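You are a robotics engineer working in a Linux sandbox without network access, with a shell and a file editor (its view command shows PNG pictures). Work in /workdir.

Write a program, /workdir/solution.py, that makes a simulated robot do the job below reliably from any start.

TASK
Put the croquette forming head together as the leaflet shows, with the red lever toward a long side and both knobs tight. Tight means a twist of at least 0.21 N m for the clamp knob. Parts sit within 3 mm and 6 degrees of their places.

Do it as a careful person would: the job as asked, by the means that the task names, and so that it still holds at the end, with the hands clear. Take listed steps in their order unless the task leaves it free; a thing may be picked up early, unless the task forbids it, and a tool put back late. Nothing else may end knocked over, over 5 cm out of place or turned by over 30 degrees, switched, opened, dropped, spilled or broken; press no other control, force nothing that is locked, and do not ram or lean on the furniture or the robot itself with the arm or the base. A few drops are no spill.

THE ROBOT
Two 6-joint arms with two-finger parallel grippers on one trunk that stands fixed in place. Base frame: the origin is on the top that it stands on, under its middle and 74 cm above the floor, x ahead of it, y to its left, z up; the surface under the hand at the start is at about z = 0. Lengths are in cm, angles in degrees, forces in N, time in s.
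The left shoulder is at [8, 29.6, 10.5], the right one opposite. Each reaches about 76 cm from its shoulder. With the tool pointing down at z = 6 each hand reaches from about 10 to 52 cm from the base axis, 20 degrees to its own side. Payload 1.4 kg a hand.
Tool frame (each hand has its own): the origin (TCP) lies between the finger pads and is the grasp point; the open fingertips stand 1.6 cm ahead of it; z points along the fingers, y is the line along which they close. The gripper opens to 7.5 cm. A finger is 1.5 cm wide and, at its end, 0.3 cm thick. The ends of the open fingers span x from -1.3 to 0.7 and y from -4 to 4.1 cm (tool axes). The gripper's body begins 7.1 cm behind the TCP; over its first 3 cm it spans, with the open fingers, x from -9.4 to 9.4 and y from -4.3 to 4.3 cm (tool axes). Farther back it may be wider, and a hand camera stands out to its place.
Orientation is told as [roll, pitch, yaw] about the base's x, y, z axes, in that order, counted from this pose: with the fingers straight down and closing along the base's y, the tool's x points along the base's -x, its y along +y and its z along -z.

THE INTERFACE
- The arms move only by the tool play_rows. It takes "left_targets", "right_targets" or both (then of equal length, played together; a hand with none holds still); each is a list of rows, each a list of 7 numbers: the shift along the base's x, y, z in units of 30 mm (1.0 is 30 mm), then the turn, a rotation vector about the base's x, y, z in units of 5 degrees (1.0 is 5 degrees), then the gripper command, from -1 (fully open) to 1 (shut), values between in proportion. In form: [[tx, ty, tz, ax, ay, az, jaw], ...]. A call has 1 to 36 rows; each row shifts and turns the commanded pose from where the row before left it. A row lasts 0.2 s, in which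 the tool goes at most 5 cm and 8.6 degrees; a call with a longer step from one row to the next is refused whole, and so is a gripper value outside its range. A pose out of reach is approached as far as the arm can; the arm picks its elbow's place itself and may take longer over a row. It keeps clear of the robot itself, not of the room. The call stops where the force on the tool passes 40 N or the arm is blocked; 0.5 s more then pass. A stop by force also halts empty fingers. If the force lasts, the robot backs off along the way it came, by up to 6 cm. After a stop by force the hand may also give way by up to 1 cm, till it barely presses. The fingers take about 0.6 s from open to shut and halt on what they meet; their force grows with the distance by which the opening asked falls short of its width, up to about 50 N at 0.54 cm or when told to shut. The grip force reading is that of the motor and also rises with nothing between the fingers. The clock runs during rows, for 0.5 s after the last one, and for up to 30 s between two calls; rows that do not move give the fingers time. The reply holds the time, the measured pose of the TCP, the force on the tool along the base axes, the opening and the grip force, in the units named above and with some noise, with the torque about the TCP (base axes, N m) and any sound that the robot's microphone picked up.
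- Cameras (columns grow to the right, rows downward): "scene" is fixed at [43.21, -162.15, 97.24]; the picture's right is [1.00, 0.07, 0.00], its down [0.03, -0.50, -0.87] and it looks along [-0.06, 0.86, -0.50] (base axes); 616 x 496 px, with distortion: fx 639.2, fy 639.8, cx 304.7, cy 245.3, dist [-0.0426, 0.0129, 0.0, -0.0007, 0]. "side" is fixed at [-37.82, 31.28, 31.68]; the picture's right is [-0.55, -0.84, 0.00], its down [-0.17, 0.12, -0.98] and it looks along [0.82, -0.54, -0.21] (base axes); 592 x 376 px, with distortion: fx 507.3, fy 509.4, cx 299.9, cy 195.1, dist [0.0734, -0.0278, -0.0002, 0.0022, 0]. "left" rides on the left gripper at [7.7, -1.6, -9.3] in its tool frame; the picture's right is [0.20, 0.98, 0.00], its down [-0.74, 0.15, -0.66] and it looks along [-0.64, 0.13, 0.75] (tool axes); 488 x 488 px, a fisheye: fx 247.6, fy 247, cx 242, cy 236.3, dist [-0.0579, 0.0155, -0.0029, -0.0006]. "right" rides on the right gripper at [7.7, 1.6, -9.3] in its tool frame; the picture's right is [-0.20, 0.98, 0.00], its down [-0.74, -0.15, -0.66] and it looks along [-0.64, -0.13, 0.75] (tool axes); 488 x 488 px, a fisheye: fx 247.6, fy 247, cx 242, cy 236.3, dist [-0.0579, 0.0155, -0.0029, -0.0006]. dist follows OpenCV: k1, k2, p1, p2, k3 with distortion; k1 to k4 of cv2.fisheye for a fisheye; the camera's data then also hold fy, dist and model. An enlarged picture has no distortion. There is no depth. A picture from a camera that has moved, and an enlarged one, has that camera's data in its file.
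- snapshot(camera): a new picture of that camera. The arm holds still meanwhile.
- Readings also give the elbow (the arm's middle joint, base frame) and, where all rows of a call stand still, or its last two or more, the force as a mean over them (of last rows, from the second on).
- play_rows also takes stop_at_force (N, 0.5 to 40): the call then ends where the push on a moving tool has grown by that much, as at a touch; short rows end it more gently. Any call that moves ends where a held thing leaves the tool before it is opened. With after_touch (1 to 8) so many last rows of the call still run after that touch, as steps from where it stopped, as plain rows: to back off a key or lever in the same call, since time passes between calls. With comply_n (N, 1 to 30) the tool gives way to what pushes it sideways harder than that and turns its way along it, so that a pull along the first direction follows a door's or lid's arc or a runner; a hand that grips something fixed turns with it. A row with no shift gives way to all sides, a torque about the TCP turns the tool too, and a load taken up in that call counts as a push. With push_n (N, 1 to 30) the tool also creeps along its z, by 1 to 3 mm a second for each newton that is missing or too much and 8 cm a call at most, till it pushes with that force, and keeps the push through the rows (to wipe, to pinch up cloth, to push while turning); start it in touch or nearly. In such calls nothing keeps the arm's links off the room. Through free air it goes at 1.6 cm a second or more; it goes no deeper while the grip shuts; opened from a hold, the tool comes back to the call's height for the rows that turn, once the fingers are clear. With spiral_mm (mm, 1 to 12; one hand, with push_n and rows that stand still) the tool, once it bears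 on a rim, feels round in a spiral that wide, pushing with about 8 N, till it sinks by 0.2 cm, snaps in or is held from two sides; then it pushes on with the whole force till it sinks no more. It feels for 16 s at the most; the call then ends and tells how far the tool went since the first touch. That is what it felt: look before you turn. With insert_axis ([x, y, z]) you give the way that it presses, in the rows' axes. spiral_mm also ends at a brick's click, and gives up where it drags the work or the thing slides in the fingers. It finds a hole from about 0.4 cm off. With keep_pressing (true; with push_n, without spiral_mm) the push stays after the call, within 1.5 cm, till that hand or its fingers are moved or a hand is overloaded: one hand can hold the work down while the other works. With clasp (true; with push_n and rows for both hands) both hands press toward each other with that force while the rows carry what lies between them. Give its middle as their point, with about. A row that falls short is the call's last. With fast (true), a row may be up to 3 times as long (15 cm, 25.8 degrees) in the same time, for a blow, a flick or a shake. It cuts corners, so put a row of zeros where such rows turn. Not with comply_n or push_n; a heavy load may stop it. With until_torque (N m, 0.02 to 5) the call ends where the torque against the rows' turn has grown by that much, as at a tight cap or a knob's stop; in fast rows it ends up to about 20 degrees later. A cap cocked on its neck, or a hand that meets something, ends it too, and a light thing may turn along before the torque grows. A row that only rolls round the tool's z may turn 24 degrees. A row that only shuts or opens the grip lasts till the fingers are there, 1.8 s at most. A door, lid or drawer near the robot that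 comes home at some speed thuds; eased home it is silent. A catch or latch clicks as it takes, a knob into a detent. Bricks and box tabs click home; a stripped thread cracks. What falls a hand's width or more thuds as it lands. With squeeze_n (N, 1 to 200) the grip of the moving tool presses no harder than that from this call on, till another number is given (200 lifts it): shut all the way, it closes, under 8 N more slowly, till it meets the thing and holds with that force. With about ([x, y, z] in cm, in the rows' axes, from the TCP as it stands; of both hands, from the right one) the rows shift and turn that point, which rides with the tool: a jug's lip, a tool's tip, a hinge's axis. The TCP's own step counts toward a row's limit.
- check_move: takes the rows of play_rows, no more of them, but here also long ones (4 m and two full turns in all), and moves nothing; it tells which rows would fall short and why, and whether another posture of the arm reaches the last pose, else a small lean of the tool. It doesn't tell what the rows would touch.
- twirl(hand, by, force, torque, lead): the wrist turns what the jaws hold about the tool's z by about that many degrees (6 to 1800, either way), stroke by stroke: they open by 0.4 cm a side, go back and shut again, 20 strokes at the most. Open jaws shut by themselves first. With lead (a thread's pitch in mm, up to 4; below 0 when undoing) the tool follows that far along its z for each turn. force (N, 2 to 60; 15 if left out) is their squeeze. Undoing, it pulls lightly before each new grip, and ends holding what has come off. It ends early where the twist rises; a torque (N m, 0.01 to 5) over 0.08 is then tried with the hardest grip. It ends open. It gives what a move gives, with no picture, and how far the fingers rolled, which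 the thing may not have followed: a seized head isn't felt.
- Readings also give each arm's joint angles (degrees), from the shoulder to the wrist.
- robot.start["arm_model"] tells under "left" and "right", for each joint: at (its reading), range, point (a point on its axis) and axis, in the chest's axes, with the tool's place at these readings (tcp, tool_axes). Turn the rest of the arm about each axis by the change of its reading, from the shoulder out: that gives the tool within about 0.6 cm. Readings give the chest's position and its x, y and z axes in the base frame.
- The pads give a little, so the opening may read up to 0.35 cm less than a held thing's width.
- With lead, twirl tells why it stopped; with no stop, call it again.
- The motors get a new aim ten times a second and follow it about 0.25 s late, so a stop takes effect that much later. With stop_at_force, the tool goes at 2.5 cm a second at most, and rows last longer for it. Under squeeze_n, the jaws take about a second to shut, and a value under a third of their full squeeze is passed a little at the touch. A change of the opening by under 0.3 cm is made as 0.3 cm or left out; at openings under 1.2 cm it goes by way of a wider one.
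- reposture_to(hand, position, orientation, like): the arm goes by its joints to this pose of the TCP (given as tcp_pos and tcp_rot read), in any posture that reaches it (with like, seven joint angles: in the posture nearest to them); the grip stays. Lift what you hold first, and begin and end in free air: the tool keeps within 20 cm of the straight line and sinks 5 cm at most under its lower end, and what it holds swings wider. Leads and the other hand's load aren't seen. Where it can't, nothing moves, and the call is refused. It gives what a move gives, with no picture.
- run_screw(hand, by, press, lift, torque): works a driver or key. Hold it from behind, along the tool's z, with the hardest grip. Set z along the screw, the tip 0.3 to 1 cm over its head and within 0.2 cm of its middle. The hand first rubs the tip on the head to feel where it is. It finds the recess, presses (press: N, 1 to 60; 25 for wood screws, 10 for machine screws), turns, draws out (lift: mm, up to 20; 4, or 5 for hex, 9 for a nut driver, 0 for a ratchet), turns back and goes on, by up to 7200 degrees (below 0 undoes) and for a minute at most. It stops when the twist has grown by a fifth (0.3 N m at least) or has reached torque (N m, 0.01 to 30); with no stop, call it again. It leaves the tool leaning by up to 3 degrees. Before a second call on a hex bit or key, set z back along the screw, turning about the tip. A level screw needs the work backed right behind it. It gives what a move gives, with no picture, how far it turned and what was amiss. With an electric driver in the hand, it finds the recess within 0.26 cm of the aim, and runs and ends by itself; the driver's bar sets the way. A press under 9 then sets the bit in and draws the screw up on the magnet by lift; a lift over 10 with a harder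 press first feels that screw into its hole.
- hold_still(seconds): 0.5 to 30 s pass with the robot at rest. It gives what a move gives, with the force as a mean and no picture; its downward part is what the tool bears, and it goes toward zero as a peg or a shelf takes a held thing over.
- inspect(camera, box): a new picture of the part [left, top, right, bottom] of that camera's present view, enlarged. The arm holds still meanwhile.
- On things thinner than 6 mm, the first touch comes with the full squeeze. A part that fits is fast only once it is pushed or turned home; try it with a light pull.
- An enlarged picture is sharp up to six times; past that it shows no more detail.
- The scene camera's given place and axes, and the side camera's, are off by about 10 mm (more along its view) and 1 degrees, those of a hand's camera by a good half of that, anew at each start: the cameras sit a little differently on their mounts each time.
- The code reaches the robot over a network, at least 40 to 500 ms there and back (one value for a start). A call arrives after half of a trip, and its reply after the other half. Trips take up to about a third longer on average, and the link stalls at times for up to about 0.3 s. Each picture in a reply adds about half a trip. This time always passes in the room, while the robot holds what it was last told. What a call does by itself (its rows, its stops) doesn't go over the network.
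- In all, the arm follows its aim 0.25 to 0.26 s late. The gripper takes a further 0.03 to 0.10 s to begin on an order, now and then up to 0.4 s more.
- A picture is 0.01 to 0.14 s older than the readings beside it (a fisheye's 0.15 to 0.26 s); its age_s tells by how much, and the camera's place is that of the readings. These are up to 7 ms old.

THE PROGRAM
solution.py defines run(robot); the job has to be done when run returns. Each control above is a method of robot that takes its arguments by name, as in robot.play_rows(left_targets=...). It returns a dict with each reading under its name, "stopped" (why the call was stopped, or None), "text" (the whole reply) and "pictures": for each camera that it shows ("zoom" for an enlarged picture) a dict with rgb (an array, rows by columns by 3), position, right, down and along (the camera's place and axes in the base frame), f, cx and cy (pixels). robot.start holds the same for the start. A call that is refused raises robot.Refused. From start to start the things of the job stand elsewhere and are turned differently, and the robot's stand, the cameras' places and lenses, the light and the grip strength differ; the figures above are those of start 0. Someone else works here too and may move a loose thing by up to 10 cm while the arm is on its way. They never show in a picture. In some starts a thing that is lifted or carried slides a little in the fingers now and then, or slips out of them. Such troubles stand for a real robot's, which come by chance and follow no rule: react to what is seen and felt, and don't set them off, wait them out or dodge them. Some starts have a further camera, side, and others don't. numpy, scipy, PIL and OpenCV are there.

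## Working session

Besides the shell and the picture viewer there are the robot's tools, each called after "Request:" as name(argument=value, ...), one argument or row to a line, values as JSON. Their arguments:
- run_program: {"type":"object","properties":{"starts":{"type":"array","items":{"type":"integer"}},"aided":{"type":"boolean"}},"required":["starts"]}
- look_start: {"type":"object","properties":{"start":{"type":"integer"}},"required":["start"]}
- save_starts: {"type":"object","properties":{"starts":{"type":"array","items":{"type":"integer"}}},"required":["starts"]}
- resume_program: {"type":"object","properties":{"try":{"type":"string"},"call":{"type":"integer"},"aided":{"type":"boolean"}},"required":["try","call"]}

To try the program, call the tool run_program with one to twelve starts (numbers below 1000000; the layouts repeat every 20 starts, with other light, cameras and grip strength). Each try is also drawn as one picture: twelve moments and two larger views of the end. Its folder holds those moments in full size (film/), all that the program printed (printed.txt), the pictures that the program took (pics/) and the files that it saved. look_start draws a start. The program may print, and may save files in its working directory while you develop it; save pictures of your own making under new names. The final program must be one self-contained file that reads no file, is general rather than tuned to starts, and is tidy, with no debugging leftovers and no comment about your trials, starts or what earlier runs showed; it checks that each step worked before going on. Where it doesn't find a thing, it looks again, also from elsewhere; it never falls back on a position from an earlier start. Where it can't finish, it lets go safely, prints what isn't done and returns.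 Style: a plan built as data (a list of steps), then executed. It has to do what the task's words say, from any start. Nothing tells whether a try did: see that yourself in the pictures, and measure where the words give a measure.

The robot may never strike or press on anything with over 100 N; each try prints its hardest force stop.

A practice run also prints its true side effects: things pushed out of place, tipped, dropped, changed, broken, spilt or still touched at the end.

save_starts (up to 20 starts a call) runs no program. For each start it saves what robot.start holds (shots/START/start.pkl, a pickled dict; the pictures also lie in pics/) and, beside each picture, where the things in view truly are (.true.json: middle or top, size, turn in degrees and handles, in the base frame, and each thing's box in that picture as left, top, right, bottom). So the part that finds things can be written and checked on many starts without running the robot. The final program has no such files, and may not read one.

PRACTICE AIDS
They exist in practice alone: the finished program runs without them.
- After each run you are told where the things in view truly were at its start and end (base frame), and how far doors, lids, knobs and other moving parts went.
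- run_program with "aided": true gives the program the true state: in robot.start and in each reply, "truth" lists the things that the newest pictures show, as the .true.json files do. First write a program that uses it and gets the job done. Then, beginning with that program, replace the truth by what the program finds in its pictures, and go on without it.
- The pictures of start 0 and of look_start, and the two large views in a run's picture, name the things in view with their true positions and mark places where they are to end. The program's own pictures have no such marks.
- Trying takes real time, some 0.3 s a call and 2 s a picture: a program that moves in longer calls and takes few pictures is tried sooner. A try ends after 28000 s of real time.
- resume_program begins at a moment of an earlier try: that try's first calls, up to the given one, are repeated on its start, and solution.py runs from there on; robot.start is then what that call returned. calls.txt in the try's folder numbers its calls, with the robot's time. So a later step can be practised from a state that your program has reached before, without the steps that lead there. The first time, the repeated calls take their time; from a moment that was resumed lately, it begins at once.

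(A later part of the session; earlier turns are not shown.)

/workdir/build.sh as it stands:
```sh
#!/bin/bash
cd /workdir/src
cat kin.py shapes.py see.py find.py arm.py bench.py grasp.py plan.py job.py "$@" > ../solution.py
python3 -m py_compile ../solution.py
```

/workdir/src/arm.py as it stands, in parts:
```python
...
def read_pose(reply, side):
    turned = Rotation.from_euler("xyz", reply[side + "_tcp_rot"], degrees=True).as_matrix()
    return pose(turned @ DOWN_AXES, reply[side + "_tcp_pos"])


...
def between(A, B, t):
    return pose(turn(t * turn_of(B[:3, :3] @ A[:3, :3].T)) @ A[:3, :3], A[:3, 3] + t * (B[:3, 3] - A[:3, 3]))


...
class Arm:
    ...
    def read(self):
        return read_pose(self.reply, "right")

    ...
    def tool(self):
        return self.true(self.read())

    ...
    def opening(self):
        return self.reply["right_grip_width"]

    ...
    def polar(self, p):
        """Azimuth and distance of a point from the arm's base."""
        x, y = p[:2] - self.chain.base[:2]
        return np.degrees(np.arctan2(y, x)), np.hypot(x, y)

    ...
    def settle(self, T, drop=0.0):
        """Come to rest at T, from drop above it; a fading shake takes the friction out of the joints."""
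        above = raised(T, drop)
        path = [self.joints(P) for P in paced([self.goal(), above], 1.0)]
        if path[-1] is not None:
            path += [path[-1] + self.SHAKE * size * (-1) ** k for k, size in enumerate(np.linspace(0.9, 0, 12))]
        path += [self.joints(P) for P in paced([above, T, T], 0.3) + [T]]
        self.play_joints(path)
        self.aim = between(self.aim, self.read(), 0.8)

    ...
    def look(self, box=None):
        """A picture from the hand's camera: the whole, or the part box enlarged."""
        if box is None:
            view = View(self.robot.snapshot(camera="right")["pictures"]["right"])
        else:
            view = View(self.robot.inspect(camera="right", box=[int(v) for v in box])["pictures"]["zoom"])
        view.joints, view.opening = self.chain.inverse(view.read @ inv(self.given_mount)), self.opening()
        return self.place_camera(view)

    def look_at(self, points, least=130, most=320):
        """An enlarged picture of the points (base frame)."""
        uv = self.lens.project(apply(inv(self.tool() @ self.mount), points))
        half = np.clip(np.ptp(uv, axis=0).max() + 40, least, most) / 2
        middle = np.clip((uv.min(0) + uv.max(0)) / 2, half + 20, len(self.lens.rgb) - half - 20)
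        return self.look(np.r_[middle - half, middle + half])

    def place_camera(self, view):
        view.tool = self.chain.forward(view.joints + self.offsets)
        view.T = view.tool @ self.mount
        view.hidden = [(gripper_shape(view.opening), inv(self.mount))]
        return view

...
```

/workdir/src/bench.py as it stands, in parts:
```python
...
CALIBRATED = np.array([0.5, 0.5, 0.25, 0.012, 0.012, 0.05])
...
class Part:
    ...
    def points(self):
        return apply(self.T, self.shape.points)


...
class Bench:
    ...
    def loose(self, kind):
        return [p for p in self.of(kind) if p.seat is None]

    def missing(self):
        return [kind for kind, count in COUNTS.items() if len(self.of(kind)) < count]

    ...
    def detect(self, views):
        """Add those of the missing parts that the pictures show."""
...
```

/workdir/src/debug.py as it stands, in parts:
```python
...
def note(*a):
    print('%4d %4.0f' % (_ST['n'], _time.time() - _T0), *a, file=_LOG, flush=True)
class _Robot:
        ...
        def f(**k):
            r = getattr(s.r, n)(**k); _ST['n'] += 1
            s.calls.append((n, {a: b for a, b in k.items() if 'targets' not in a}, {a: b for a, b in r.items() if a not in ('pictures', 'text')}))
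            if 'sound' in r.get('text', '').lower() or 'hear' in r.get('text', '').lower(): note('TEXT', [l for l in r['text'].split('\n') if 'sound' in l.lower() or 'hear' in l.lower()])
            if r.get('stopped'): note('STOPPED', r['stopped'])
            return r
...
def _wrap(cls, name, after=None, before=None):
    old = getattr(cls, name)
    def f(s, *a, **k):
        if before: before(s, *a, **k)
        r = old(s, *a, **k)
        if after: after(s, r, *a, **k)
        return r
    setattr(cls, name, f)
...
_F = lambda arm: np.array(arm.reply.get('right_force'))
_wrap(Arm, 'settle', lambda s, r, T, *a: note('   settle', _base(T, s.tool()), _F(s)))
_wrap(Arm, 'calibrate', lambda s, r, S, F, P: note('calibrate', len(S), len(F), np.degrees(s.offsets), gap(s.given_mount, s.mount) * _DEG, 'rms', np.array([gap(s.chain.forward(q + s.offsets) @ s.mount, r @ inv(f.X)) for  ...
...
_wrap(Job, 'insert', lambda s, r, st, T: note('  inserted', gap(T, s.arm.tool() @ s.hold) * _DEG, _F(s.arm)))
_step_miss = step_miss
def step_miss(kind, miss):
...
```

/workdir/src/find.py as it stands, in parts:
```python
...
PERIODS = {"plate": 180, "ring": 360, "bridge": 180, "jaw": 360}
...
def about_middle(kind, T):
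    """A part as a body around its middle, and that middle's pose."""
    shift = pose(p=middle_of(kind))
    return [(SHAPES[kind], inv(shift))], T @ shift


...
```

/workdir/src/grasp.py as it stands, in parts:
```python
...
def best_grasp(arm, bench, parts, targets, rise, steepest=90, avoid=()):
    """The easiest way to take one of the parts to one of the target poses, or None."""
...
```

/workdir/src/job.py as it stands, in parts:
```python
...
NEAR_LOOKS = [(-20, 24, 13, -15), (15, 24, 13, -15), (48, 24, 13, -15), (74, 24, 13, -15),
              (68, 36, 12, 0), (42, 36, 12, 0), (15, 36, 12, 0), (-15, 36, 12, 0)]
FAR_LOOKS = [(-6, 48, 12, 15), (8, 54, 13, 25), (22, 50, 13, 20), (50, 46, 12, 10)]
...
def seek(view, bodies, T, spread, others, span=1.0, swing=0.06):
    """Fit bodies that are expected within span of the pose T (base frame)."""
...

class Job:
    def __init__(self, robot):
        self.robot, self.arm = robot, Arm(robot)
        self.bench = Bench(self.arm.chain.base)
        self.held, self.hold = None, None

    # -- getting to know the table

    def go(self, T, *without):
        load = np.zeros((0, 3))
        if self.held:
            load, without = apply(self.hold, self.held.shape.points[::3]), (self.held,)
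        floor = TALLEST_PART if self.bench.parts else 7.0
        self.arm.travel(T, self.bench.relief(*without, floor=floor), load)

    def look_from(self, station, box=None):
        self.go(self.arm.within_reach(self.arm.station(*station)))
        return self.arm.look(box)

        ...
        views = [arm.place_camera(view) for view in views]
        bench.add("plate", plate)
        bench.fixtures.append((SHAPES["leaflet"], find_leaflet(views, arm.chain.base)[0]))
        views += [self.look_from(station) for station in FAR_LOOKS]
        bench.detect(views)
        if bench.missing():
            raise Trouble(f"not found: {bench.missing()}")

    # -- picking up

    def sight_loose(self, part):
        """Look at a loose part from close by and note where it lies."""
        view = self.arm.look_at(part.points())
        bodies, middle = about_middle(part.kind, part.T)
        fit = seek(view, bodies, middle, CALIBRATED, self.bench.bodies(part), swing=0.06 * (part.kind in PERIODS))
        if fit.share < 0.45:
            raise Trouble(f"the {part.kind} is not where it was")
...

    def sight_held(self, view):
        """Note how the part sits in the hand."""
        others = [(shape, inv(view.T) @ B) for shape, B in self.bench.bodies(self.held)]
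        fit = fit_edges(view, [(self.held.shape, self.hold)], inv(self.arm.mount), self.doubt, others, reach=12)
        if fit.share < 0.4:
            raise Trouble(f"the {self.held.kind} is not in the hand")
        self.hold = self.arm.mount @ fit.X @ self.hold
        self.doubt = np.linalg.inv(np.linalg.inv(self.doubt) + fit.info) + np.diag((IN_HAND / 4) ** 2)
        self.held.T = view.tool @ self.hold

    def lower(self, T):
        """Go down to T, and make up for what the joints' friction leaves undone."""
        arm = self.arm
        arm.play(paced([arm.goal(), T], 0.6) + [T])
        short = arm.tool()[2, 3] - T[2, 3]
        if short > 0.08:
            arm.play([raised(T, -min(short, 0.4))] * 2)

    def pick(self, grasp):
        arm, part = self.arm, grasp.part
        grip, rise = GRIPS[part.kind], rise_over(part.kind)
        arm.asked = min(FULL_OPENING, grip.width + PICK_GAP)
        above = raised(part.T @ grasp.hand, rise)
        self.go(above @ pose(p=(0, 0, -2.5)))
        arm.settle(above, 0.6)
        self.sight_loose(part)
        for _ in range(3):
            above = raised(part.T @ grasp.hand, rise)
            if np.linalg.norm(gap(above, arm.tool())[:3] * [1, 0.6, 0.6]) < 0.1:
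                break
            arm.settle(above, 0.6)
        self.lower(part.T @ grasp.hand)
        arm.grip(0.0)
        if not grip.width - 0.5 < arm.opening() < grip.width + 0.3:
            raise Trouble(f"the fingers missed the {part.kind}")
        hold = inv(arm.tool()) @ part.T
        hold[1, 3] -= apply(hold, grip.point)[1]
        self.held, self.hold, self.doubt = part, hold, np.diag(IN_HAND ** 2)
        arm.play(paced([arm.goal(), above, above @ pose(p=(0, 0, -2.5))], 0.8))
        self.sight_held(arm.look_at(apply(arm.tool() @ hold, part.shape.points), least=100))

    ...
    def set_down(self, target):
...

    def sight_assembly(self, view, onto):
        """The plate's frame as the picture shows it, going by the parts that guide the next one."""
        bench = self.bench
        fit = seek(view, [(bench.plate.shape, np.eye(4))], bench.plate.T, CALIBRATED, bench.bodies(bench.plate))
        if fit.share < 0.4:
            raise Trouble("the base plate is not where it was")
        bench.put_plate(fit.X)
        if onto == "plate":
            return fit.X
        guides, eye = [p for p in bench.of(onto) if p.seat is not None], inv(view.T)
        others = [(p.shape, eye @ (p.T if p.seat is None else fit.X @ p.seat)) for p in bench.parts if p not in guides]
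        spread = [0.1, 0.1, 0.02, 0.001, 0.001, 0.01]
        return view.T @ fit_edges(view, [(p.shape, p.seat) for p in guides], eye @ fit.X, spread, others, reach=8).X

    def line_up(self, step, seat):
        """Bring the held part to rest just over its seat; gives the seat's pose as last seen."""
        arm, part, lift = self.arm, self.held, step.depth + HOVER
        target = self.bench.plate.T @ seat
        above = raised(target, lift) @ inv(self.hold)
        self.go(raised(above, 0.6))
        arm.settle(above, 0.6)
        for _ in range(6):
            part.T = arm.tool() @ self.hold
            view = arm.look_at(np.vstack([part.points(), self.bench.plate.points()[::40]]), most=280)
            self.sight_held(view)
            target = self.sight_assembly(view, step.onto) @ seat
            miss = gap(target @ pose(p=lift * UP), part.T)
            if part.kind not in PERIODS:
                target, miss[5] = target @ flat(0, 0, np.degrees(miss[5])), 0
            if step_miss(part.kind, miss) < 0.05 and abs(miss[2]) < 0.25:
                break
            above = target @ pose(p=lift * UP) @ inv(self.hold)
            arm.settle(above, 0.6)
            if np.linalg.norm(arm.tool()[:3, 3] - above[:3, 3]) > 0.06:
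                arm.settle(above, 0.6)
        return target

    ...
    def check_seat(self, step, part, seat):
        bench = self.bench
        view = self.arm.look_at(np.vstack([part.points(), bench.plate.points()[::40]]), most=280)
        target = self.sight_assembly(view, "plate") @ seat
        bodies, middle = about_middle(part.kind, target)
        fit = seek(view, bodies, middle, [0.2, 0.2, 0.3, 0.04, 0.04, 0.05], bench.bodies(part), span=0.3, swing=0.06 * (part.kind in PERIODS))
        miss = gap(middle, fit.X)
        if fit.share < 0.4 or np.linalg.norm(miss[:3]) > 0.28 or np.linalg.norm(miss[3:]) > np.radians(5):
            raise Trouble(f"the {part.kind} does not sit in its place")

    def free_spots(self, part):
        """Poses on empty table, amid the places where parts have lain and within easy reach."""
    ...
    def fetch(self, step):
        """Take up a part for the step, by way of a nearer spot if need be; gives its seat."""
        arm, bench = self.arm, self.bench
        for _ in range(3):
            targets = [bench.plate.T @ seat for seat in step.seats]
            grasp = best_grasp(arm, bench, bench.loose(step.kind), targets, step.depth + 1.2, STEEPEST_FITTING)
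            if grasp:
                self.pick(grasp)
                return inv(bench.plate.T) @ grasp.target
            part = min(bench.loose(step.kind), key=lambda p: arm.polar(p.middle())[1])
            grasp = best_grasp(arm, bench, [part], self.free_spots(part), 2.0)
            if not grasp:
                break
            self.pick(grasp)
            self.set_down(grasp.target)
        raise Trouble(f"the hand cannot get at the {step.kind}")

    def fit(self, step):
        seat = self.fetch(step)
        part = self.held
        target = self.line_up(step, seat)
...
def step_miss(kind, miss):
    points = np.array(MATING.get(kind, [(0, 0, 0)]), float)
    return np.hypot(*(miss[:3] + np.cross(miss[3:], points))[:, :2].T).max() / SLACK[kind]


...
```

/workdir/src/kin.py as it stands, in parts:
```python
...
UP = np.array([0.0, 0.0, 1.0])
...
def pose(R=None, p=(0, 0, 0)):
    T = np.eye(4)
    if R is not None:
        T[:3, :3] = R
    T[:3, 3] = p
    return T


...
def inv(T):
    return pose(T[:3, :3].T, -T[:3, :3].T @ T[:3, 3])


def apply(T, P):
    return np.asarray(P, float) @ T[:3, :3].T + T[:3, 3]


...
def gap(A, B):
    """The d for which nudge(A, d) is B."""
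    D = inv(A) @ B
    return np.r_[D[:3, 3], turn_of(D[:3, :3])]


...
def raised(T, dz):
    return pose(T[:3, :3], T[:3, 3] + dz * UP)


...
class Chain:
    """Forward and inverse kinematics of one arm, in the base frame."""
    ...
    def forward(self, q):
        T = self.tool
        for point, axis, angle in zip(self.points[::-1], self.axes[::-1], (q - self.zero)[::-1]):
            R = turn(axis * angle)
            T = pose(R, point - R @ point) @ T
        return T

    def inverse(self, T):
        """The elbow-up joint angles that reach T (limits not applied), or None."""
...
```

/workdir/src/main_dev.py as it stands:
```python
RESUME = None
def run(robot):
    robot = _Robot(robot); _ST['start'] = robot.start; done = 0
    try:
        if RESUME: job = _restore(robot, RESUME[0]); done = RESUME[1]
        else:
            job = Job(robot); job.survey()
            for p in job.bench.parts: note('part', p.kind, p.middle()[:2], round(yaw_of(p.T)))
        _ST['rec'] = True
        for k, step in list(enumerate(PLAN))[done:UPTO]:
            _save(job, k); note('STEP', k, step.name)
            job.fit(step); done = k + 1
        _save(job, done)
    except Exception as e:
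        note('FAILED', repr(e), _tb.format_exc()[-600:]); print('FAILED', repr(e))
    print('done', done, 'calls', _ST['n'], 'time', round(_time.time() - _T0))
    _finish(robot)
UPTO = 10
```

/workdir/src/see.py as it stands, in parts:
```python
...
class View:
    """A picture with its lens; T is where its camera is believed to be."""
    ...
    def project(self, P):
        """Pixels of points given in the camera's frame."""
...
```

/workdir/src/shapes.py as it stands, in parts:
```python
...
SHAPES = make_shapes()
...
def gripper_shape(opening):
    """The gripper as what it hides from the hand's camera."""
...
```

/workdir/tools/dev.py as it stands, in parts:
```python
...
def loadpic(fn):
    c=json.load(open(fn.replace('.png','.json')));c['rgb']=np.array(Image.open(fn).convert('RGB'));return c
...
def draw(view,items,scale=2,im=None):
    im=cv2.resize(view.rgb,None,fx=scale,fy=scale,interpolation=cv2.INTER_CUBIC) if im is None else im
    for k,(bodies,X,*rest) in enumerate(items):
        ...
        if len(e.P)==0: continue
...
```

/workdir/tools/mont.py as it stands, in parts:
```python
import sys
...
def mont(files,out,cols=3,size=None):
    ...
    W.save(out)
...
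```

Request:
run_program(
  starts=[0,5],
  aided=true,
)

```text
start 0: the program ran to its end; ended at 428 s after 171 calls; force stops 0; side effects: none; picture: runs/012_start0/film.png
truly, at the start (base frame, cm): forming head plate middle [46.4, -19.6, 3.6], turned -47.0 degrees; iris jaw middle [26.9, -16.0, 1.5], turned -10.0 degrees; iris jaw middle [22.2, 13.5, 1.5], turned -157.0 degrees; iris jaw middle [34.5, -26.8, 1.5], turned -51.0 degrees; iris jaw middle [19.4, -24.0, 1.5], turned -50.0 degrees; iris jaw middle [37.2, -5.9, 1.5], turned -114.0 degrees; iris jaw middle [17.6, 3.3, 1.5], turned 127.0 degrees; drive ring middle [55.5, -37.0, 1.7], turned 128.0 degrees; bridge plate middle [28.1, -36.5, 0.5], turned -54.0 degrees; dough nozzle middle [63.2, -17.0, 1.7], turned -35.0 degrees; filling tube middle [65.5, -22.4, 2.2], turned -57.0 degrees; spacer sleeve middle [50.6, -8.5, 1.6], turned -139.0 degrees; spacer sleeve middle [44.9, -33.3, 1.6], turned 29.0 degrees; clamp knob middle [38.4, 5.9, 0.9], turned 59.0 degrees; clamp knob middle [26.8, 1.6, 0.9], turned 175.0 degrees; forming head leaflet middle [56.6, 11.5, 13.3], turned -44.0 degrees
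truly, at the end (base frame, cm): forming head plate middle [46.4, -19.6, 3.6], turned -47.0 degrees; iris jaw middle [49.1, -21.2, 3.1], turned -47.0 degrees; iris jaw middle [22.2, 13.5, 1.5], turned -157.0 degrees; iris jaw middle [46.3, -22.8, 3.1], turned -107.0 degrees; iris jaw middle [20.0, -15.8, 1.5], turned -52.0 degrees; iris jaw middle [43.7, -21.2, 3.1], turned -166.0 degrees; iris jaw middle [43.7, -18.1, 3.1], turned 134.0 degrees; drive ring middle [55.5, -37.0, 1.7], turned 128.0 degrees; bridge plate middle [28.1, -36.5, 0.5], turned -54.0 degrees; dough nozzle middle [63.2, -17.0, 1.7], turned -35.0 degrees; filling tube middle [65.5, -22.4, 2.2], turned -57.0 degrees; spacer sleeve middle [50.6, -8.5, 1.6], turned -139.0 degrees; spacer sleeve middle [44.9, -33.3, 1.6], turned 29.0 degrees; clamp knob middle [38.4, 5.9, 0.9], turned 59.0 degrees; clamp knob middle [26.8, 1.6, 0.9], turned 175.0 degrees
FAILED Trouble('the jaw is not where it was')
done 4 calls 171 time 534

start 5: the program ran to its end; ended at 427 s after 180 calls; force stops 0; side effects: fh jaw5 is still touched; picture: runs/012_start5/film.png
truly, at the start (base frame, cm): forming head plate middle [36.1, -13.5, 3.6], turned -48.0 degrees; iris jaw middle [12.6, -15.3, 1.5], turned 110.0 degrees; iris jaw middle [33.5, 13.3, 1.5], turned -151.0 degrees; iris jaw middle [18.6, -2.1, 1.5], turned 46.0 degrees; iris jaw middle [25.9, 6.0, 1.5], turned 35.0 degrees; iris jaw middle [10.9, 12.6, 1.5], turned -18.0 degrees; iris jaw middle [50.3, -4.0, 1.5], turned -133.0 degrees; drive ring middle [51.0, -23.6, 1.7], turned 137.0 degrees; bridge plate middle [30.3, -38.6, 0.5], turned 147.0 degrees; dough nozzle middle [58.2, -13.4, 1.7], turned 174.0 degrees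; filling tube middle [56.5, -6.8, 2.2], turned 28.0 degrees; spacer sleeve middle [61.0, -25.8, 1.6], turned 93.0 degrees; spacer sleeve middle [20.7, -13.1, 1.6], turned -107.0 degrees; clamp knob middle [24.1, -17.3, 0.9], turned 156.0 degrees; clamp knob middle [44.0, 0.5, 0.9], turned 142.0 degrees; forming head leaflet middle [53.6, 16.9, 13.3], turned -45.0 degrees
truly, at the end (base frame, cm): forming head plate middle [36.1, -13.5, 3.6], turned -48.0 degrees; iris jaw middle [33.5, -11.8, 3.1], turned 132.0 degrees; iris jaw middle [33.3, -14.9, 3.1], turned -168.0 degrees; iris jaw middle [38.9, -12.0, 3.1], turned 11.0 degrees; iris jaw middle [38.7, -15.2, 3.1], turned -49.0 degrees; iris jaw middle [36.0, -16.7, 3.1], turned -108.0 degrees; iris jaw middle [36.5, -10.6, 4.5], turned 71.0 degrees; drive ring middle [51.0, -23.6, 1.7], turned 137.0 degrees; bridge plate middle [30.3, -38.6, 0.5], turned 147.0 degrees; dough nozzle middle [58.2, -13.4, 1.7], turned 174.0 degrees; filling tube middle [56.5, -6.8, 2.2], turned 28.0 degrees; spacer sleeve middle [61.0, -25.8, 1.6], turned 93.0 degrees; spacer sleeve middle [20.7, -13.1, 1.6], turned -107.0 degrees; clamp knob middle [24.1, -17.3, 0.9], turned 156.0 degrees; clamp knob middle [44.0, 0.5, 0.9], turned 142.0 degrees; forming head leaflet middle [53.6, 16.9, 13.3], turned -45.0 degrees
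FAILED Trouble('the jaw did not go down')
done 5 calls 180 time 533
```

```bash
cd /workdir && cut -c1-150 runs/012_start0/log.txt | head -90; echo ......; tail -42 runs/012_start5/log.txt | cut -c1-150
```

```text
  38   84 calibrate 15 2 [ 0.    0.18  0.31  0.18  2.35 -0.62] [-0.03 -0.31 -0.18  0.06  0.22 -0.32] rms [0.13 0.15 0.15 0.3  0.36 0.17]
  38   85 calibrate 15 2 [ 0.    0.18  0.31  0.19  2.34 -0.62] [-0.03 -0.31 -0.18  0.05  0.21 -0.32] rms [0.13 0.15 0.15 0.3  0.36 0.18]
  46  123 part plate [ 46.44 -20.37] 133
  46  123 part ring [ 53.74 -39.3 ] 128
  46  123 part bridge [ 27.63 -37.22] 126
  46  123 part jaw [ 34.69 -27.92] -51
  46  123 part jaw [37.03 -6.65] -114
  46  123 part jaw [ 19.45 -25.  ] -50
  46  123 part jaw [ 27.48 -16.81] -10
  46  123 part jaw [21.85 13.24] -157
  46  123 part jaw [17.38  3.38] 127
  46  123 part nozzle [ 63.55 -17.67] 0
  46  123 part knob [26.82  1.06] 0
  46  123 part knob [38.42  5.51] 0
  46  123 part tube [ 65.69 -23.14] 0
  46  123 part sleeve [ 44.66 -34.3 ] 0
  46  123 part sleeve [50.9  -8.99] 0
  46  123 STEP 0 jaw 1 on its pin
  46  123   pick jaw cost 0.1 az/r [71.17 35.27] q [67. 27. 92. 61. 88. 31.] lean 0
  48  137    settle [-0.08  0.14  0.28  0.13 -0.08 -0.1 ] [-0.3 -0.4 -0.4]
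  49  138    fit v22 jaw share 0.68 n 377 [ 0.14  0.01  0.14 -0.11 -0.75  0.33]
  50  142    settle [-0.07 -0.07 -0.09 -0.04  0.21  0.06] [0.1 1.3 0.7]
  51  145    settle [ 0.02 -0.1  -0.06 -0.09 -0.21 -0.14] [0.2 0.9 0.7]
  53  148    lower [ 0.09  0.03 -0.02  0.2  -0.11 -0.04] [0.2 0.1 1.1]
  56  152    fit v23 jaw share 0.67 n 303 [ 0.02 -0.02 -0.   -0.45  0.17 -0.24]
  56  152   picked w 1.04 hold vs plan [ 0.01  0.08 -0.    0.28 -0.25  0.18]
  58  165    settle [ 0.08 -0.05 -0.1  -0.03  0.14  0.11] [ 0.2  0.2 -0.6]
  59  166    fit v24 jaw share 0.72 n 303 [ 0.01 -0.    0.02 -0.01  0.08  0.07]
  59  166    fit v24 plate share 0.77 n 700 [ 0.14 -0.02  0.08  0.06 -0.25  0.18]
  59  166   MISS 0.204 [-0.21  0.01 -0.2   0.17  0.15 -0.14]
  60  173    settle [-0.04  0.1   0.02  0.06 -0.04 -0.04] [0.4 0.4 0.4]
  61  179    settle [ 0.06 -0.06  0.09 -0.01  0.05 -0.04] [ 1.4  0.  -0.2]
  62  180    fit v25 jaw share 0.69 n 301 [-0.   -0.    0.01 -0.01  0.07  0.01]
  62  180    fit v25 plate share 0.77 n 700 [-0.03  0.04  0.04  0.13 -0.23 -0.06]
  62  180   MISS 0.071 [-0.06 -0.03  0.11  0.08 -0.02  0.03]
  63  185    settle [-0.04  0.03 -0.24 -0.13  0.22  0.22] [ 0.4 -0.5  0. ]
  64  190    settle [ 0.07  0.02  0.23 -0.08 -0.28 -0.09] [0.7 0.  1.3]
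  65  191    fit v26 jaw share 0.67 n 302 [-0.   -0.    0.   -0.   -0.01  0.04]
  65  191    fit v26 plate share 0.77 n 700 [ 0.02 -0.04  0.05  0.13 -0.27  0.06]
  65  191   MISS 0.078 [-0.06 -0.04  0.22 -0.18  0.24 -0.08]
  66  196    settle [-0.01 -0.01 -0.06 -0.08  0.11 -0.08] [0.4 0.2 0. ]
  67  202    settle [ 0.09 -0.05  0.11  0.12 -0.09  0.32] [ 1.1 -0.3  0.9]
  68  203    fit v27 jaw share 0.69 n 302 [-0.    0.    0.   -0.02  0.07 -0.05]
  68  203    fit v27 plate share 0.77 n 700 [ 0.05 -0.01  0.07  0.1  -0.26  0.04]
  68  203   MISS 0.184 [-0.17 -0.05  0.08 -0.04 -0.09  0.37]
  69  210    settle [-0.05  0.04 -0.08  0.15  0.03 -0.27] [1.5 0.4 1.3]
  70  216    settle [ 0.06  0.    0.17  0.   -0.08  0.13] [ 0.2 -0.7  0.5]
  71  217    fit v28 jaw share 0.67 n 302 [-0.01  0.    0.   -0.02 -0.02  0.05]
  71  217    fit v28 plate share 0.77 n 700 [-0.07  0.02  0.09  0.06 -0.2  -0.09]
  71  217   MISS 0.093 [ 0.02 -0.09  0.16 -0.06 -0.04  0.22]
  72  222    settle [ 0.01  0.06 -0.01 -0.09 -0.02 -0.14] [0.2 0.5 0.2]
  73  227    settle [-0.   -0.03 -0.18 -0.09  0.14  0.06] [2.  0.8 0.4]
  74  228    fit v29 jaw share 0.73 n 302 [-0.01 -0.    0.01 -0.05  0.01 -0.07]
  74  228    fit v29 plate share 0.77 n 700 [ 0.03 -0.    0.08  0.07 -0.2   0.04]
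  74  228   MISS 0.077 [-0.07  0.01 -0.18  0.13 -0.11  0.15]
  75  234    settle [-0.03 -0.07 -0.18 -0.05  0.17  0.09] [ 0.6  0.1 -0.2]
  76  239    settle [ 0.07 -0.03  0.16  0.   -0.2  -0.12] [0.5 1.  0.6]
  78  245   inserted [-0.04 -0.    0.07 -0.35  0.23 -0.12] [2.2 0.5 2.2]
  81  249    fit v30 plate share 0.76 n 700 [-0.03  0.04  0.08  0.16 -0.25 -0.05]
  81  249    fit v30 jaw share 0.76 n 340 [-0.05  0.02  0.05 -0.11  0.79 -0.26]
  81  249 STEP 1 jaw 2 on its pin
  81  250   pick jaw cost 0.4 az/r [36.96 38.84] q [36. 39. 73. 67. 88. 16.] lean 0
  83  258    settle [-0.03  0.02  0.21  0.09 -0.05  0.02] [-0.6  0.   0. ]
  84  259    fit v31 jaw share 0.75 n 386 [ 0.19  0.1  -0.13 -0.46  0.37  0.06]
  85  264    settle [-0.06  0.01  0.06  0.03 -0.14 -0.04] [-0.6 -0.8  0.5]
  86  266    lower [-0.07  0.01  0.08  0.1  -0.33 -0.14] [-1.1 -0.1  0.7]
  89  271    fit v32 jaw share 0.68 n 323 [ 0.03  0.01  0.02 -0.21  0.33  0.06]
  89  271   picked w 1.04 hold vs plan [-0.01 -0.02  0.06 -0.35 -0.17  0.08]
  91  281    settle [ 0.01  0.04 -0.23  0.01  0.18 -0.05] [1.5 0.3 0.1]
  92  282    fit v33 jaw share 0.70 n 325 [ 0.02 -0.    0.    0.16 -0.04  0.09]
  92  282    fit v33 plate share 0.78 n 700 [-0.09 -0.04  0.03 -0.13 -0.15  0.03]
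  92  282   MISS 0.102 [-0.02 -0.09 -0.29  0.32 -0.24 -0.12]
  93  287    settle [-0.01 -0.09  0.06 -0.05 -0.05  0.03] [ 0.8 -0.9  0.2]
  94  292    settle [-0.01 -0.02 -0.   -0.05 -0.06 -0.07] [ 4.   0.2 -0.5]
  95  294    fit v34 jaw share 0.69 n 326 [ 0.01 -0.    0.    0.09 -0.05  0.13]
  95  294    fit v34 plate share 0.78 n 700 [-0.    0.07 -0.03 -0.09 -0.2  -0.03]
  95  294   MISS 0.097 [-0.09 -0.02  0.02  0.17  0.05 -0.1 ]
  96  301    settle [ 0.02 -0.01  0.09 -0.01  0.14  0.03] [-0.2  1.1 -0.7]
  97  307    settle [-0.07  0.01  0.03  0.06 -0.13  0.23] [0.6 0.1 0.3]
  98  308    fit v35 jaw share 0.68 n 327 [ 0.01  0.   -0.    0.04 -0.07 -0.06]
  98  308    fit v35 plate share 0.78 n 700 [ 0.01 -0.07  0.01 -0.2  -0.12  0.03]
  98  308   MISS 0.029 [ 0.01 -0.03  0.01  0.05  0.01  0.31]
 100  313   inserted [ 0.09 -0.01  0.13 -0.03  0.09  0.16] [ 2.  -0.1  3. ]
 103  318    fit v36 plate share 0.77 n 700 [ 0.1   0.09  0.12  0.15 -0.27 -0.  ]
 103  319    fit v36 jaw share 0.70 n 315 [-0.09  0.05  0.01  0.71  1.96  0.33]
 103  319 STEP 2 jaw 3 on its pin
 103  319   pick jaw cost 0.5 az/r [ 4.14 28.76] q [  8.  15. 108.  56.  88. -15.] lean 0
 105  325    settle [ 0.03  0.08  0.02  0.07 -0.12  0.06] [-0.6  0.4  0.9]
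 106  326    fit v37 jaw share 0.75 n 374 [-0.16  0.14 -0.26 -0.25  0.28  0.34]
 107  330    settle [-0.13  0.01  0.09  0.04  0.18 -0.07] [-1.   0.5  0.1]
......
 163  467    fit v53 jaw share 0.65 n 338 [ 0.02 -0.    0.01 -0.04 -0.1  -0.84]
 163  467    fit v53 plate share 0.72 n 700 [-0.51  0.01  0.17  0.12  0.04  0.3 ]
 163  467   MISS 0.339 [0.13 0.27 0.28 0.35 0.66 0.58]
 164  471    settle [ 0.05 -0.02  0.16 -0.03 -0.12  0.16] [-1.  -0.6  0.2]
 165  476    settle [ 0.02  0.07 -0.1   0.08  0.33 -0.21] [-0.7  0.8  0.9]
 166  477    fit v54 jaw share 0.70 n 339 [ 0.01 -0.01 -0.02 -0.03 -0.09 -0.63]
 166  477    fit v54 plate share 0.71 n 700 [ 0.   -0.01  0.16  0.1   0.02 -0.03]
 166  477   MISS 0.173 [-0.04 -0.17 -0.03  0.47  0.35  0.36]
 167  484    settle [-0.04 -0.12 -0.06 -0.19  0.18  0.22] [-4.  -3.8 -1.4]
 168  490    settle [ 0.09  0.16 -0.01  0.23 -0.23 -0.12] [-0.2  0.2  0.3]
 169  491    fit v55 jaw share 0.70 n 339 [ 0.02 -0.01 -0.03 -0.   -0.05 -0.37]
 169  491    fit v55 plate share 0.70 n 700 [-0.   -0.    0.2   0.11  0.01 -0.06]
 169  491   MISS 0.211 [ 0.08 -0.2   0.03 -0.09 -0.02  0.28]
 170  496    settle [-0.05 -0.05  0.05  0.09  0.17 -0.06] [0.8 0.2 0.3]
 171  501    settle [ 0.1  -0.02  0.05 -0.29 -0.21  0.03] [0.9 0.1 0.6]
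 172  503    fit v56 jaw share 0.72 n 340 [ 0.01 -0.   -0.02 -0.07 -0.14  0.17]
 172  503    fit v56 plate share 0.72 n 700 [0.04 0.01 0.2  0.13 0.02 0.05]
 172  503   MISS 0.356 [-0.12 -0.33  0.17 -0.52  0.21 -0.09]
 173  508    settle [ 0.01 -0.01 -0.04  0.04 -0.02 -0.03] [ 1.  -0.3 -0.2]
 174  509    fit v57 jaw share 0.69 n 338 [ 0.01 -0.    0.   -0.06 -0.14 -0.  ]
 174  509    fit v57 plate share 0.71 n 700 [-0.06 -0.01  0.18  0.08 -0.01 -0.06]
 174  509   MISS 0.196 [-0.09 -0.17  0.03 -0.16  0.15  0.08]
 175  514    settle [ 0.09  0.03  0.05 -0.03 -0.07 -0.04] [ 0.8 -0.1  0.8]
 176  519    settle [-0.03  0.02 -0.11  0.11  0.1   0.21] [-0.8  0.8  0.3]
 177  520    fit v58 jaw share 0.71 n 338 [ 0.01 -0.01 -0.01 -0.14 -0.08 -0.2 ]
 177  520    fit v58 plate share 0.71 n 700 [ 0.02  0.01  0.18  0.06 -0.01  0.  ]
 177  520   MISS 0.203 [-0.09 -0.18 -0.05  0.04  0.01  0.44]
 178  525    settle [-0.02 -0.08 -0.11  0.05  0.04 -0.14] [ 0.4 -0.3  0.3]
 179  530    settle [ 0.   -0.05  0.08 -0.08  0.08  0.02] [-0.2  0.   0.7]
 180  533 FAILED Trouble('the jaw did not go down') Traceback (most recent call last):
  File "solution.py", line 1509, in run
    job.fit(step); done = k + 1
    ~~~~~~~^^^^^^
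  File "solution.py", line 1413, in fit
    self.insert(step, target)
    ~~~~~~~~~~~^^^^^^^^^^^^^^
  File "solution.py", line 1470, in f
    r = old(s, *a, **k)
  File "solution.py", line 1363, in insert
    raise Trouble(f"the {step.kind} did not go down")
<run_path>.Trouble: the jaw did not go down
```

```bash
cd /workdir && cat > tools/ov.py <<'E'
# overlay: python3 tools/ov.py RUN v1 v2 ...
exec(open('/workdir/tools/dev.py').read())
def load(run):
    V,F,C=pickle.load(open(f'{run}/dbg.pkl','rb'))
    fs=sorted(f for f in glob.glob(f'{run}/pics/*.png') if '/000_' not in f and ('zoom' in f or 'right' in f))
    return V,F,C,fs[-len(V):]
def getview(V,fs,i):
    v=View(loadpic(fs[i]));v.__dict__.update(V[i]);v.hidden=[(gripper_shape(v.opening),inv(V[i]['mount']))];return v
if __name__=='__main__' and len(sys.argv)>2:
    run=glob.glob(f'/workdir/runs/{sys.argv[1]}*')[0];V,F,C,fs=load(run);ims=[]
    for a in sys.argv[2:]:
        i=int(a.rstrip('r'));v=getview(V,fs,i);B=lambda L:[(SHAPES[k],b) for k,b in L]
        ims.append(draw(v,[(B(f[1]),f[2],B(f[3])) for f in F if f[0]==i and f[1] and a[-1]!='r'],scale=1.5 if len(sys.argv)>3 else 2))
    mont(ims,'/tmp/a.png',min(len(ims),2 if len(ims)<5 else 3))
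E
grep -n "STEP 5" -A14 runs/012_start5/log.txt | cut -c1-150; grep -E "inserted|STEP" runs/012_start5/log.txt | cut -c1-120;  python3 tools/ov.py 012_start5 53 58
```

```text
134: 151  436 STEP 5 jaw 6 on its pin
135- 151  436   pick jaw cost 2.4 az/r [29.8  51.08] q [ 26.  53.  47.  67.  65. -63.] lean 26
136- 153  442    settle [-0.14 -0.08 -0.42 -0.27  0.27  0.18] [ 2.6 -0.1  0.7]
137- 154  443    fit v51 jaw share 0.74 n 412 [ 0.19 -0.3  -0.1  -0.17  0.2  -0.15]
138- 155  446    settle [-0.04 -0.04 -0.06 -0.13  0.1  -0.27] [ 1.2  0.1 -0.4]
139- 157  449    lower [ 0.14  0.03  0.05 -0.02 -0.33  0.1 ] [1.1 0.6 0.7]
140- 160  454    fit v52 jaw share 0.70 n 339 [0.01 0.02 0.09 0.39 0.13 0.95]
141- 160  454   picked w 1.06 hold vs plan [ 0.01  0.06 -0.14 -0.21 -0.35 -1.13]
142- 162  465    settle [-0.03  0.04  0.39 -0.36  0.36  0.1 ] [ 0.  -1.  -0.2]
143- 163  467    fit v53 jaw share 0.65 n 338 [ 0.02 -0.    0.01 -0.04 -0.1  -0.84]
144- 163  467    fit v53 plate share 0.72 n 700 [-0.51  0.01  0.17  0.12  0.04  0.3 ]
145- 163  467   MISS 0.339 [0.13 0.27 0.28 0.35 0.66 0.58]
146- 164  471    settle [ 0.05 -0.02  0.16 -0.03 -0.12  0.16] [-1.  -0.6  0.2]
147- 165  476    settle [ 0.02  0.07 -0.1   0.08  0.33 -0.21] [-0.7  0.8  0.9]
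148- 166  477    fit v54 jaw share 0.70 n 339 [ 0.01 -0.01 -0.02 -0.03 -0.09 -0.63]
  46  120 STEP 0 jaw 1 on its pin
  61  177   inserted [-0.04 -0.1   0.06 -0.11  0.03  0.02] [1.8 1.7 3.9]
  64  181 STEP 1 jaw 2 on its pin
  81  232   inserted [ 0.01  0.07  0.05  0.16 -0.12 -0.38] [-0.2 -0.3  3.1]
  84  237 STEP 2 jaw 3 on its pin
 104  304   inserted [-0.01 -0.09  0.09 -0.06 -0.06 -0.11] [1.4 0.9 4. ]
 107  308 STEP 3 jaw 4 on its pin
 125  362   inserted [-0.06 -0.01  0.14 -0.21  0.1   0.13] [ 0.1 -0.9  3.1]
 128  367 STEP 4 jaw 5 on its pin
 148  432   inserted [ 0.07  0.08  0.15 -0.11 -0.34 -0.13] [1.7 1.  4.6]
 151  436 STEP 5 jaw 6 on its pin
```

View /tmp/a.png

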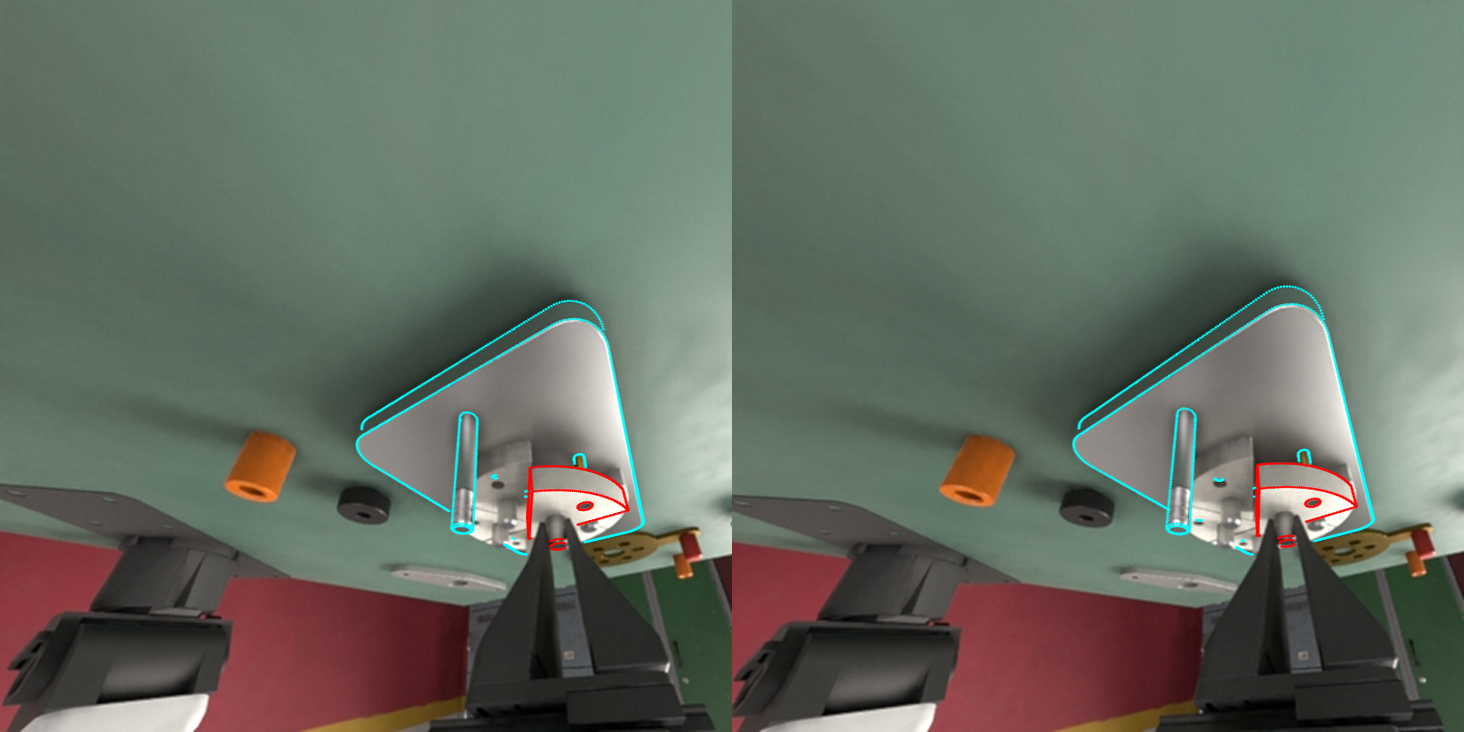

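```bash
cd /workdir && cat > /tmp/l.py <<'E'
__name__='x'
exec(open('/workdir/tools/ov.py').read())
for run in ('runs/012_start5','runs/012_start0'):
  V,F,C,fs=load(run);d=pickle.load(open(run+'/state1.pkl','rb'))
  for i in list(range(24,27))+list(range(len(V)-7,len(V))):
    v=V[i];n=v['n'];prev=[c for c in C[:n] if 'right_tcp_pos' in c[2]][-1][2]
    R=read_pose(prev,'right');Tc=v['read']@inv(d['given'])
    print(i,C[n-1][1].get('box'),round(v['f']),round(v['cx']),round(v['cy']),np.r_[Tc[:3,3]-R[:3,3],np.degrees(gap(R,Tc)[3:])],prev['t'],C[n-1][2].get('t'))
E
python3 /tmp/l.py
```

```text
24 [80, 51, 360, 331] 264 300 350 [-0.056 -0.012 -0.02  -0.041  0.063  0.037] 129.4 None
25 [80, 50, 360, 330] 262 300 352 [-0.045 -0.02   0.005  0.007  0.019 -0.021] 134.0 None
26 [80, 50, 360, 330] 262 300 352 [-0.029 -0.032 -0.007  0.06  -0.009  0.049] 140.7 None
52 [206, 137, 341, 271] 792 124 367 [-0.138 -0.001  0.041 -0.002  0.102 -0.013] 362.8 None
53 [80, 20, 351, 290] 169 362 362 [ 0.142 -0.2    0.044 -0.001 -0.036  0.001] 374.4 None
54 [78, 20, 352, 294] 168 360 360 [ 0.157 -0.161  0.034  0.061 -0.026  0.003] 383.5 None
55 [76, 20, 351, 294] 169 362 362 [ 0.129 -0.163  0.068  0.058 -0.098 -0.043] 392.8 None
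56 [75, 20, 352, 296] 168 360 360 [ 0.134 -0.166  0.085 -0.027 -0.043 -0.038] 401.9 None
57 [77, 20, 353, 296] 168 360 360 [ 0.171 -0.169  0.048  0.024 -0.064 -0.032] 406.6 None
58 [77, 20, 353, 295] 168 360 360 [ 0.137 -0.156  0.058  0.008 -0.045  0.009] 415.8 None
24 [72, 47, 352, 327] 253 320 361 [-0.     0.018  0.014 -0.024  0.031  0.003] 133.1 None
25 [72, 45, 352, 325] 250 321 365 [-0.003  0.001 -0.004  0.04   0.031 -0.019] 142.4 None
26 [72, 43, 352, 323] 248 321 369 [-0.008  0.01  -0.005 -0.057 -0.017 -0.102] 151.5 None
49 [121, 20, 401, 300] 162 140 348 [ 0.093  0.033  0.006 -0.008  0.018 -0.05 ] 369.6 None
50 [123, 20, 403, 300] 163 137 350 [ 0.071  0.009 -0.041 -0.036 -0.013 -0.04 ] 378.7 None
51 [119, 20, 399, 300] 161 142 346 [ 0.085 -0.003  0.003 -0.021  0.014 -0.072] 387.8 None
52 [122, 20, 402, 300] 163 138 349 [ 0.086  0.036 -0.017  0.017  0.01  -0.013] 396.9 None
53 [121, 20, 401, 300] 162 140 348 [ 0.092  0.002  0.01   0.004 -0.004 -0.106] 401.6 None
54 [119, 20, 399, 300] 161 142 346 [ 0.076 -0.014  0.006 -0.032 -0.053  0.002] 417.3 None
55 [161, 116, 291, 246] 805 307 455 [ 0.065  0.019 -0.019 -0.04  -0.062  0.   ] 427.8 None
```

```bash
cd /workdir && cat > /tmp/l.py <<'E'
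__name__='x'
exec(open('/workdir/tools/ov.py').read())
for run in ('runs/012_start5','runs/012_start0'):
  V,F,C,fs=load(run);d=pickle.load(open(run+'/state1.pkl','rb'));ch=Chain(d['start'],'right')
  A=[];b=[];Q=[];E=[];E2=[]
  for v in V:
    n=v['n'];prev=[c for c in C[:n] if 'right_tcp_pos' in c[2]][-1][2]
    R=read_pose(prev,'right');A.append(np.c_[R[:3,:3],np.eye(3)]);b.append(v['read'][:3,3]-R[:3,3])
    q=np.radians(prev['right_joint angles'])[Chain.JOINTS];K=ch.forward(q);E.append(R[:3,3]-K[:3,3]);E2.append(v['read'][:3,3]-K[:3,3]);Q.append(np.degrees(ch.inverse(R)-q))
  A=np.vstack(A)
  for nm,y in (('cam-read',b),('read-fk',E),('cam-fk',E2)):
    y=np.concatenate(y);x=np.linalg.lstsq(A,y,rcond=None)[0];r=(y-A@x).reshape(-1,3);print(nm,x,'res',r.std(0),np.median(np.abs(r),0))
  print(np.mean(Q,0),np.std(Q,0))
E
python3 /tmp/l.py
```

```text
cam-read [ 7.742  1.607 -9.343 -0.005 -0.119  0.195] res [0.018 0.014 0.019] [0.012 0.009 0.014]
read-fk [ 0.012  0.01   0.     0.007 -0.008  0.009] res [0.024 0.024 0.025] [0.018 0.015 0.019]
cam-fk [ 7.754  1.618 -9.342  0.002 -0.127  0.204] res [0.025 0.025 0.027] [0.017 0.017 0.018]
[-0.    -0.035  0.038 -0.013 -0.    -0.005] [0.036 0.058 0.097 0.07  0.032 0.042]
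cam-read [ 7.741  1.61  -9.326  0.077 -0.043  0.166] res [0.015 0.017 0.015] [0.014 0.011 0.01 ]
read-fk [ 0.011 -0.    -0.017  0.007  0.007 -0.032] res [0.023 0.02  0.025] [0.011 0.013 0.017]
cam-fk [ 7.752  1.61  -9.343  0.083 -0.036  0.134] res [0.019 0.025 0.027] [0.015 0.018 0.02 ]
[ 0.006 -0.018  0.074 -0.058 -0.003 -0.   ] [0.029 0.074 0.112 0.066 0.038 0.04 ]
```

```bash
cd /workdir && python3 - <<'E'
a=open('src/arm.py').read()
a=a.replace("self.chain.inverse(view.read @ inv(self.given_mount)), self.opening()","self.chain.inverse(self.read()), self.opening()")
old=a[a.index("    def look_at(self"):a.index("    def place_camera")]
a=a.replace(old,'''    def look_at(self, points, least=120):
        """An enlarged picture of the points (base frame), as far as they lie well within the lens's circle."""
        uv = self.lens.project(apply(inv(self.tool() @ self.mount), points))
        centre = np.array([self.lens.cx, self.lens.cy])
        inner = np.linalg.norm(uv - centre, axis=1) < 175
        uv = uv[inner] if inner.any() else centre[None]
        middle, half = (uv.min(0) + uv.max(0)) / 2, max(np.ptp(uv, axis=0).max() + 36, least) / 2
        while np.hypot(*(np.abs(middle - centre) + half)) > 215:
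            middle, half = middle + 0.02 * (centre - middle), 0.98 * half
        return self.look(np.r_[middle - half, middle + half])

''')
a=a.replace("np.linspace(0.9, 0, 12)","np.linspace(0.9, 0, 10)").replace("self.aim = between(self.aim, self.read(), 0.8)","self.aim = between(self.aim, self.read(), 0.6)")
open('src/arm.py','w').write(a)

j=open('src/job.py').read()
old=j[j.index("    # -- picking up"):j.index("    def sight_held")]
j=j.replace(old,'''    def look_around(self, point):
        """Stations from which to see the table around a point, the nearest first."""
        azimuth, radius = self.arm.polar(point)
        radius = np.clip(radius, 20, 52)
        lean = np.interp(radius, (20, 36, 52), (-15, 0, 25))
        near = [(azimuth + np.degrees(side / radius), min(radius + out, 54), 11, lean) for side, out in ((0, 4), (9, -3), (-9, -3))]
        return [near, NEAR_LOOKS[:4], NEAR_LOOKS[4:], FAR_LOOKS]

    def search(self, point):
        """Find the parts that are missing from the map, beginning around the point."""
        self.arm.asked = 0.6
        for stations in self.look_around(point):
            self.bench.detect([self.look_from(station) for station in stations])
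            if not self.bench.missing():
                return

    # -- picking up

    def sight_loose(self, part):
        """Look at a loose part from close by and note where it lies."""
        view = self.arm.look_at(part.points())
        bodies, middle = about_middle(part.kind, part.T)
        fit = seek(view, bodies, middle, CALIBRATED, self.bench.bodies(part), swing=0.06 * (part.kind in PERIODS))
        if fit.share < 0.45:
            raise Lost(part)
        part.T = fit.X @ bodies[0][1]

''')
j=j.replace('''class Job:
''','''class Lost(Trouble):
    """A part is not where the map has it."""

    def __init__(self, part):
        super().__init__(f"the {part.kind} is not where it was")
        self.part = part


class Job:
''')
old=j[j.index("        above = raised(part.T @ grasp.hand, rise)\n        self.go"):j.index("        self.lower(part.T @ grasp.hand)")]
j=j.replace(old,'''        self.go(raised(part.T @ grasp.hand, rise) @ pose(p=(0, 0, -2.5)))
        self.sight_loose(part)
        for _ in range(4):
            arm.settle(raised(part.T @ grasp.hand, rise), 0.6)
            self.sight_loose(part)
            if np.linalg.norm(gap(raised(part.T @ grasp.hand, rise), arm.tool())[:3] * [1, 0.6, 0.4]) < 0.18:
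                break
''')
j=j.replace('''            view = arm.look_at(np.vstack([part.points(), self.bench.plate.points()[::40]]), most=280)
''','''            view = self.look_at_seat(part)
''').replace('''        view = self.arm.look_at(np.vstack([part.points(), bench.plate.points()[::40]]), most=280)
''','''        view = self.look_at_seat(part)
''')
j=j.replace('''    def sight_assembly(self''','''    def look_at_seat(self, part):
        plate = self.bench.plate.points()
        near = np.linalg.norm(plate[:, :2] - part.middle()[:2], axis=1) < 8.5
        return self.arm.look_at(np.vstack([part.points(), plate[near]]))

    def sight_assembly(self''')
j=j.replace('''            if step_miss(part.kind, miss) < 0.05 and abs(miss[2]) < 0.25:
                break
            above = target @ pose(p=lift * UP) @ inv(self.hold)
            arm.settle(above, 0.6)
            if np.linalg.norm(arm.tool()[:3, 3] - above[:3, 3]) > 0.06:
                arm.settle(above, 0.6)
''','''            if step_miss(part.kind, miss) < 0.09 and abs(miss[2]) < 0.33:
                break
            arm.settle(target @ pose(p=lift * UP) @ inv(self.hold), 0.6)
''')
j=j.replace('''            if grasp:
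                self.pick(grasp)
                return inv(bench.plate.T) @ grasp.target
            part = min(bench.loose(step.kind), key=lambda p: arm.polar(p.middle())[1])
            grasp = best_grasp(arm, bench, [part], self.free_spots(part), 2.0)
            if not grasp:
                break
            self.pick(grasp)
            self.set_down(grasp.target)
''','''            try:
                if grasp:
                    self.pick(grasp)
                    return inv(bench.plate.T) @ grasp.target
                part = min(bench.loose(step.kind), key=lambda p: arm.polar(p.middle())[1])
                grasp = best_grasp(arm, bench, [part], self.free_spots(part), 2.0)
                if not grasp:
                    break
                self.pick(grasp)
                self.set_down(grasp.target)
            except Lost as lost:
                bench.parts.remove(lost.part)
                self.search(lost.part.middle())
''').replace('''        for _ in range(3):
            targets =''','''        for _ in range(5):
            targets =''')
open('src/job.py','w').write(j)
d=open('src/debug.py').read()
d=d.replace("_step_miss = step_miss","_wrap(Job, 'search', lambda s, r, p: note('SEARCHED', s.bench.missing(), [(q.kind, q.middle()[:2]) for q in s.bench.parts[-1:]]), lambda s, p: note('SEARCH', p))\n_step_miss = step_miss")
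d=d.replace('''_wrap(Arm, 'settle',''','''def _quiet(cls, name):
    old = getattr(cls, name)
    def f(*a, **k):
        was = _ST.get('rec'); _ST['rec'] = False
        try: return old(*a, **k)
        finally: _ST['rec'] = was
    setattr(cls, name, f)
_quiet(Bench, 'detect')
_wrap(Arm, 'settle',''')
open('src/debug.py','w').write(d)
E
./build.sh debug.py main_dev.py
```

```text
(no output)
```

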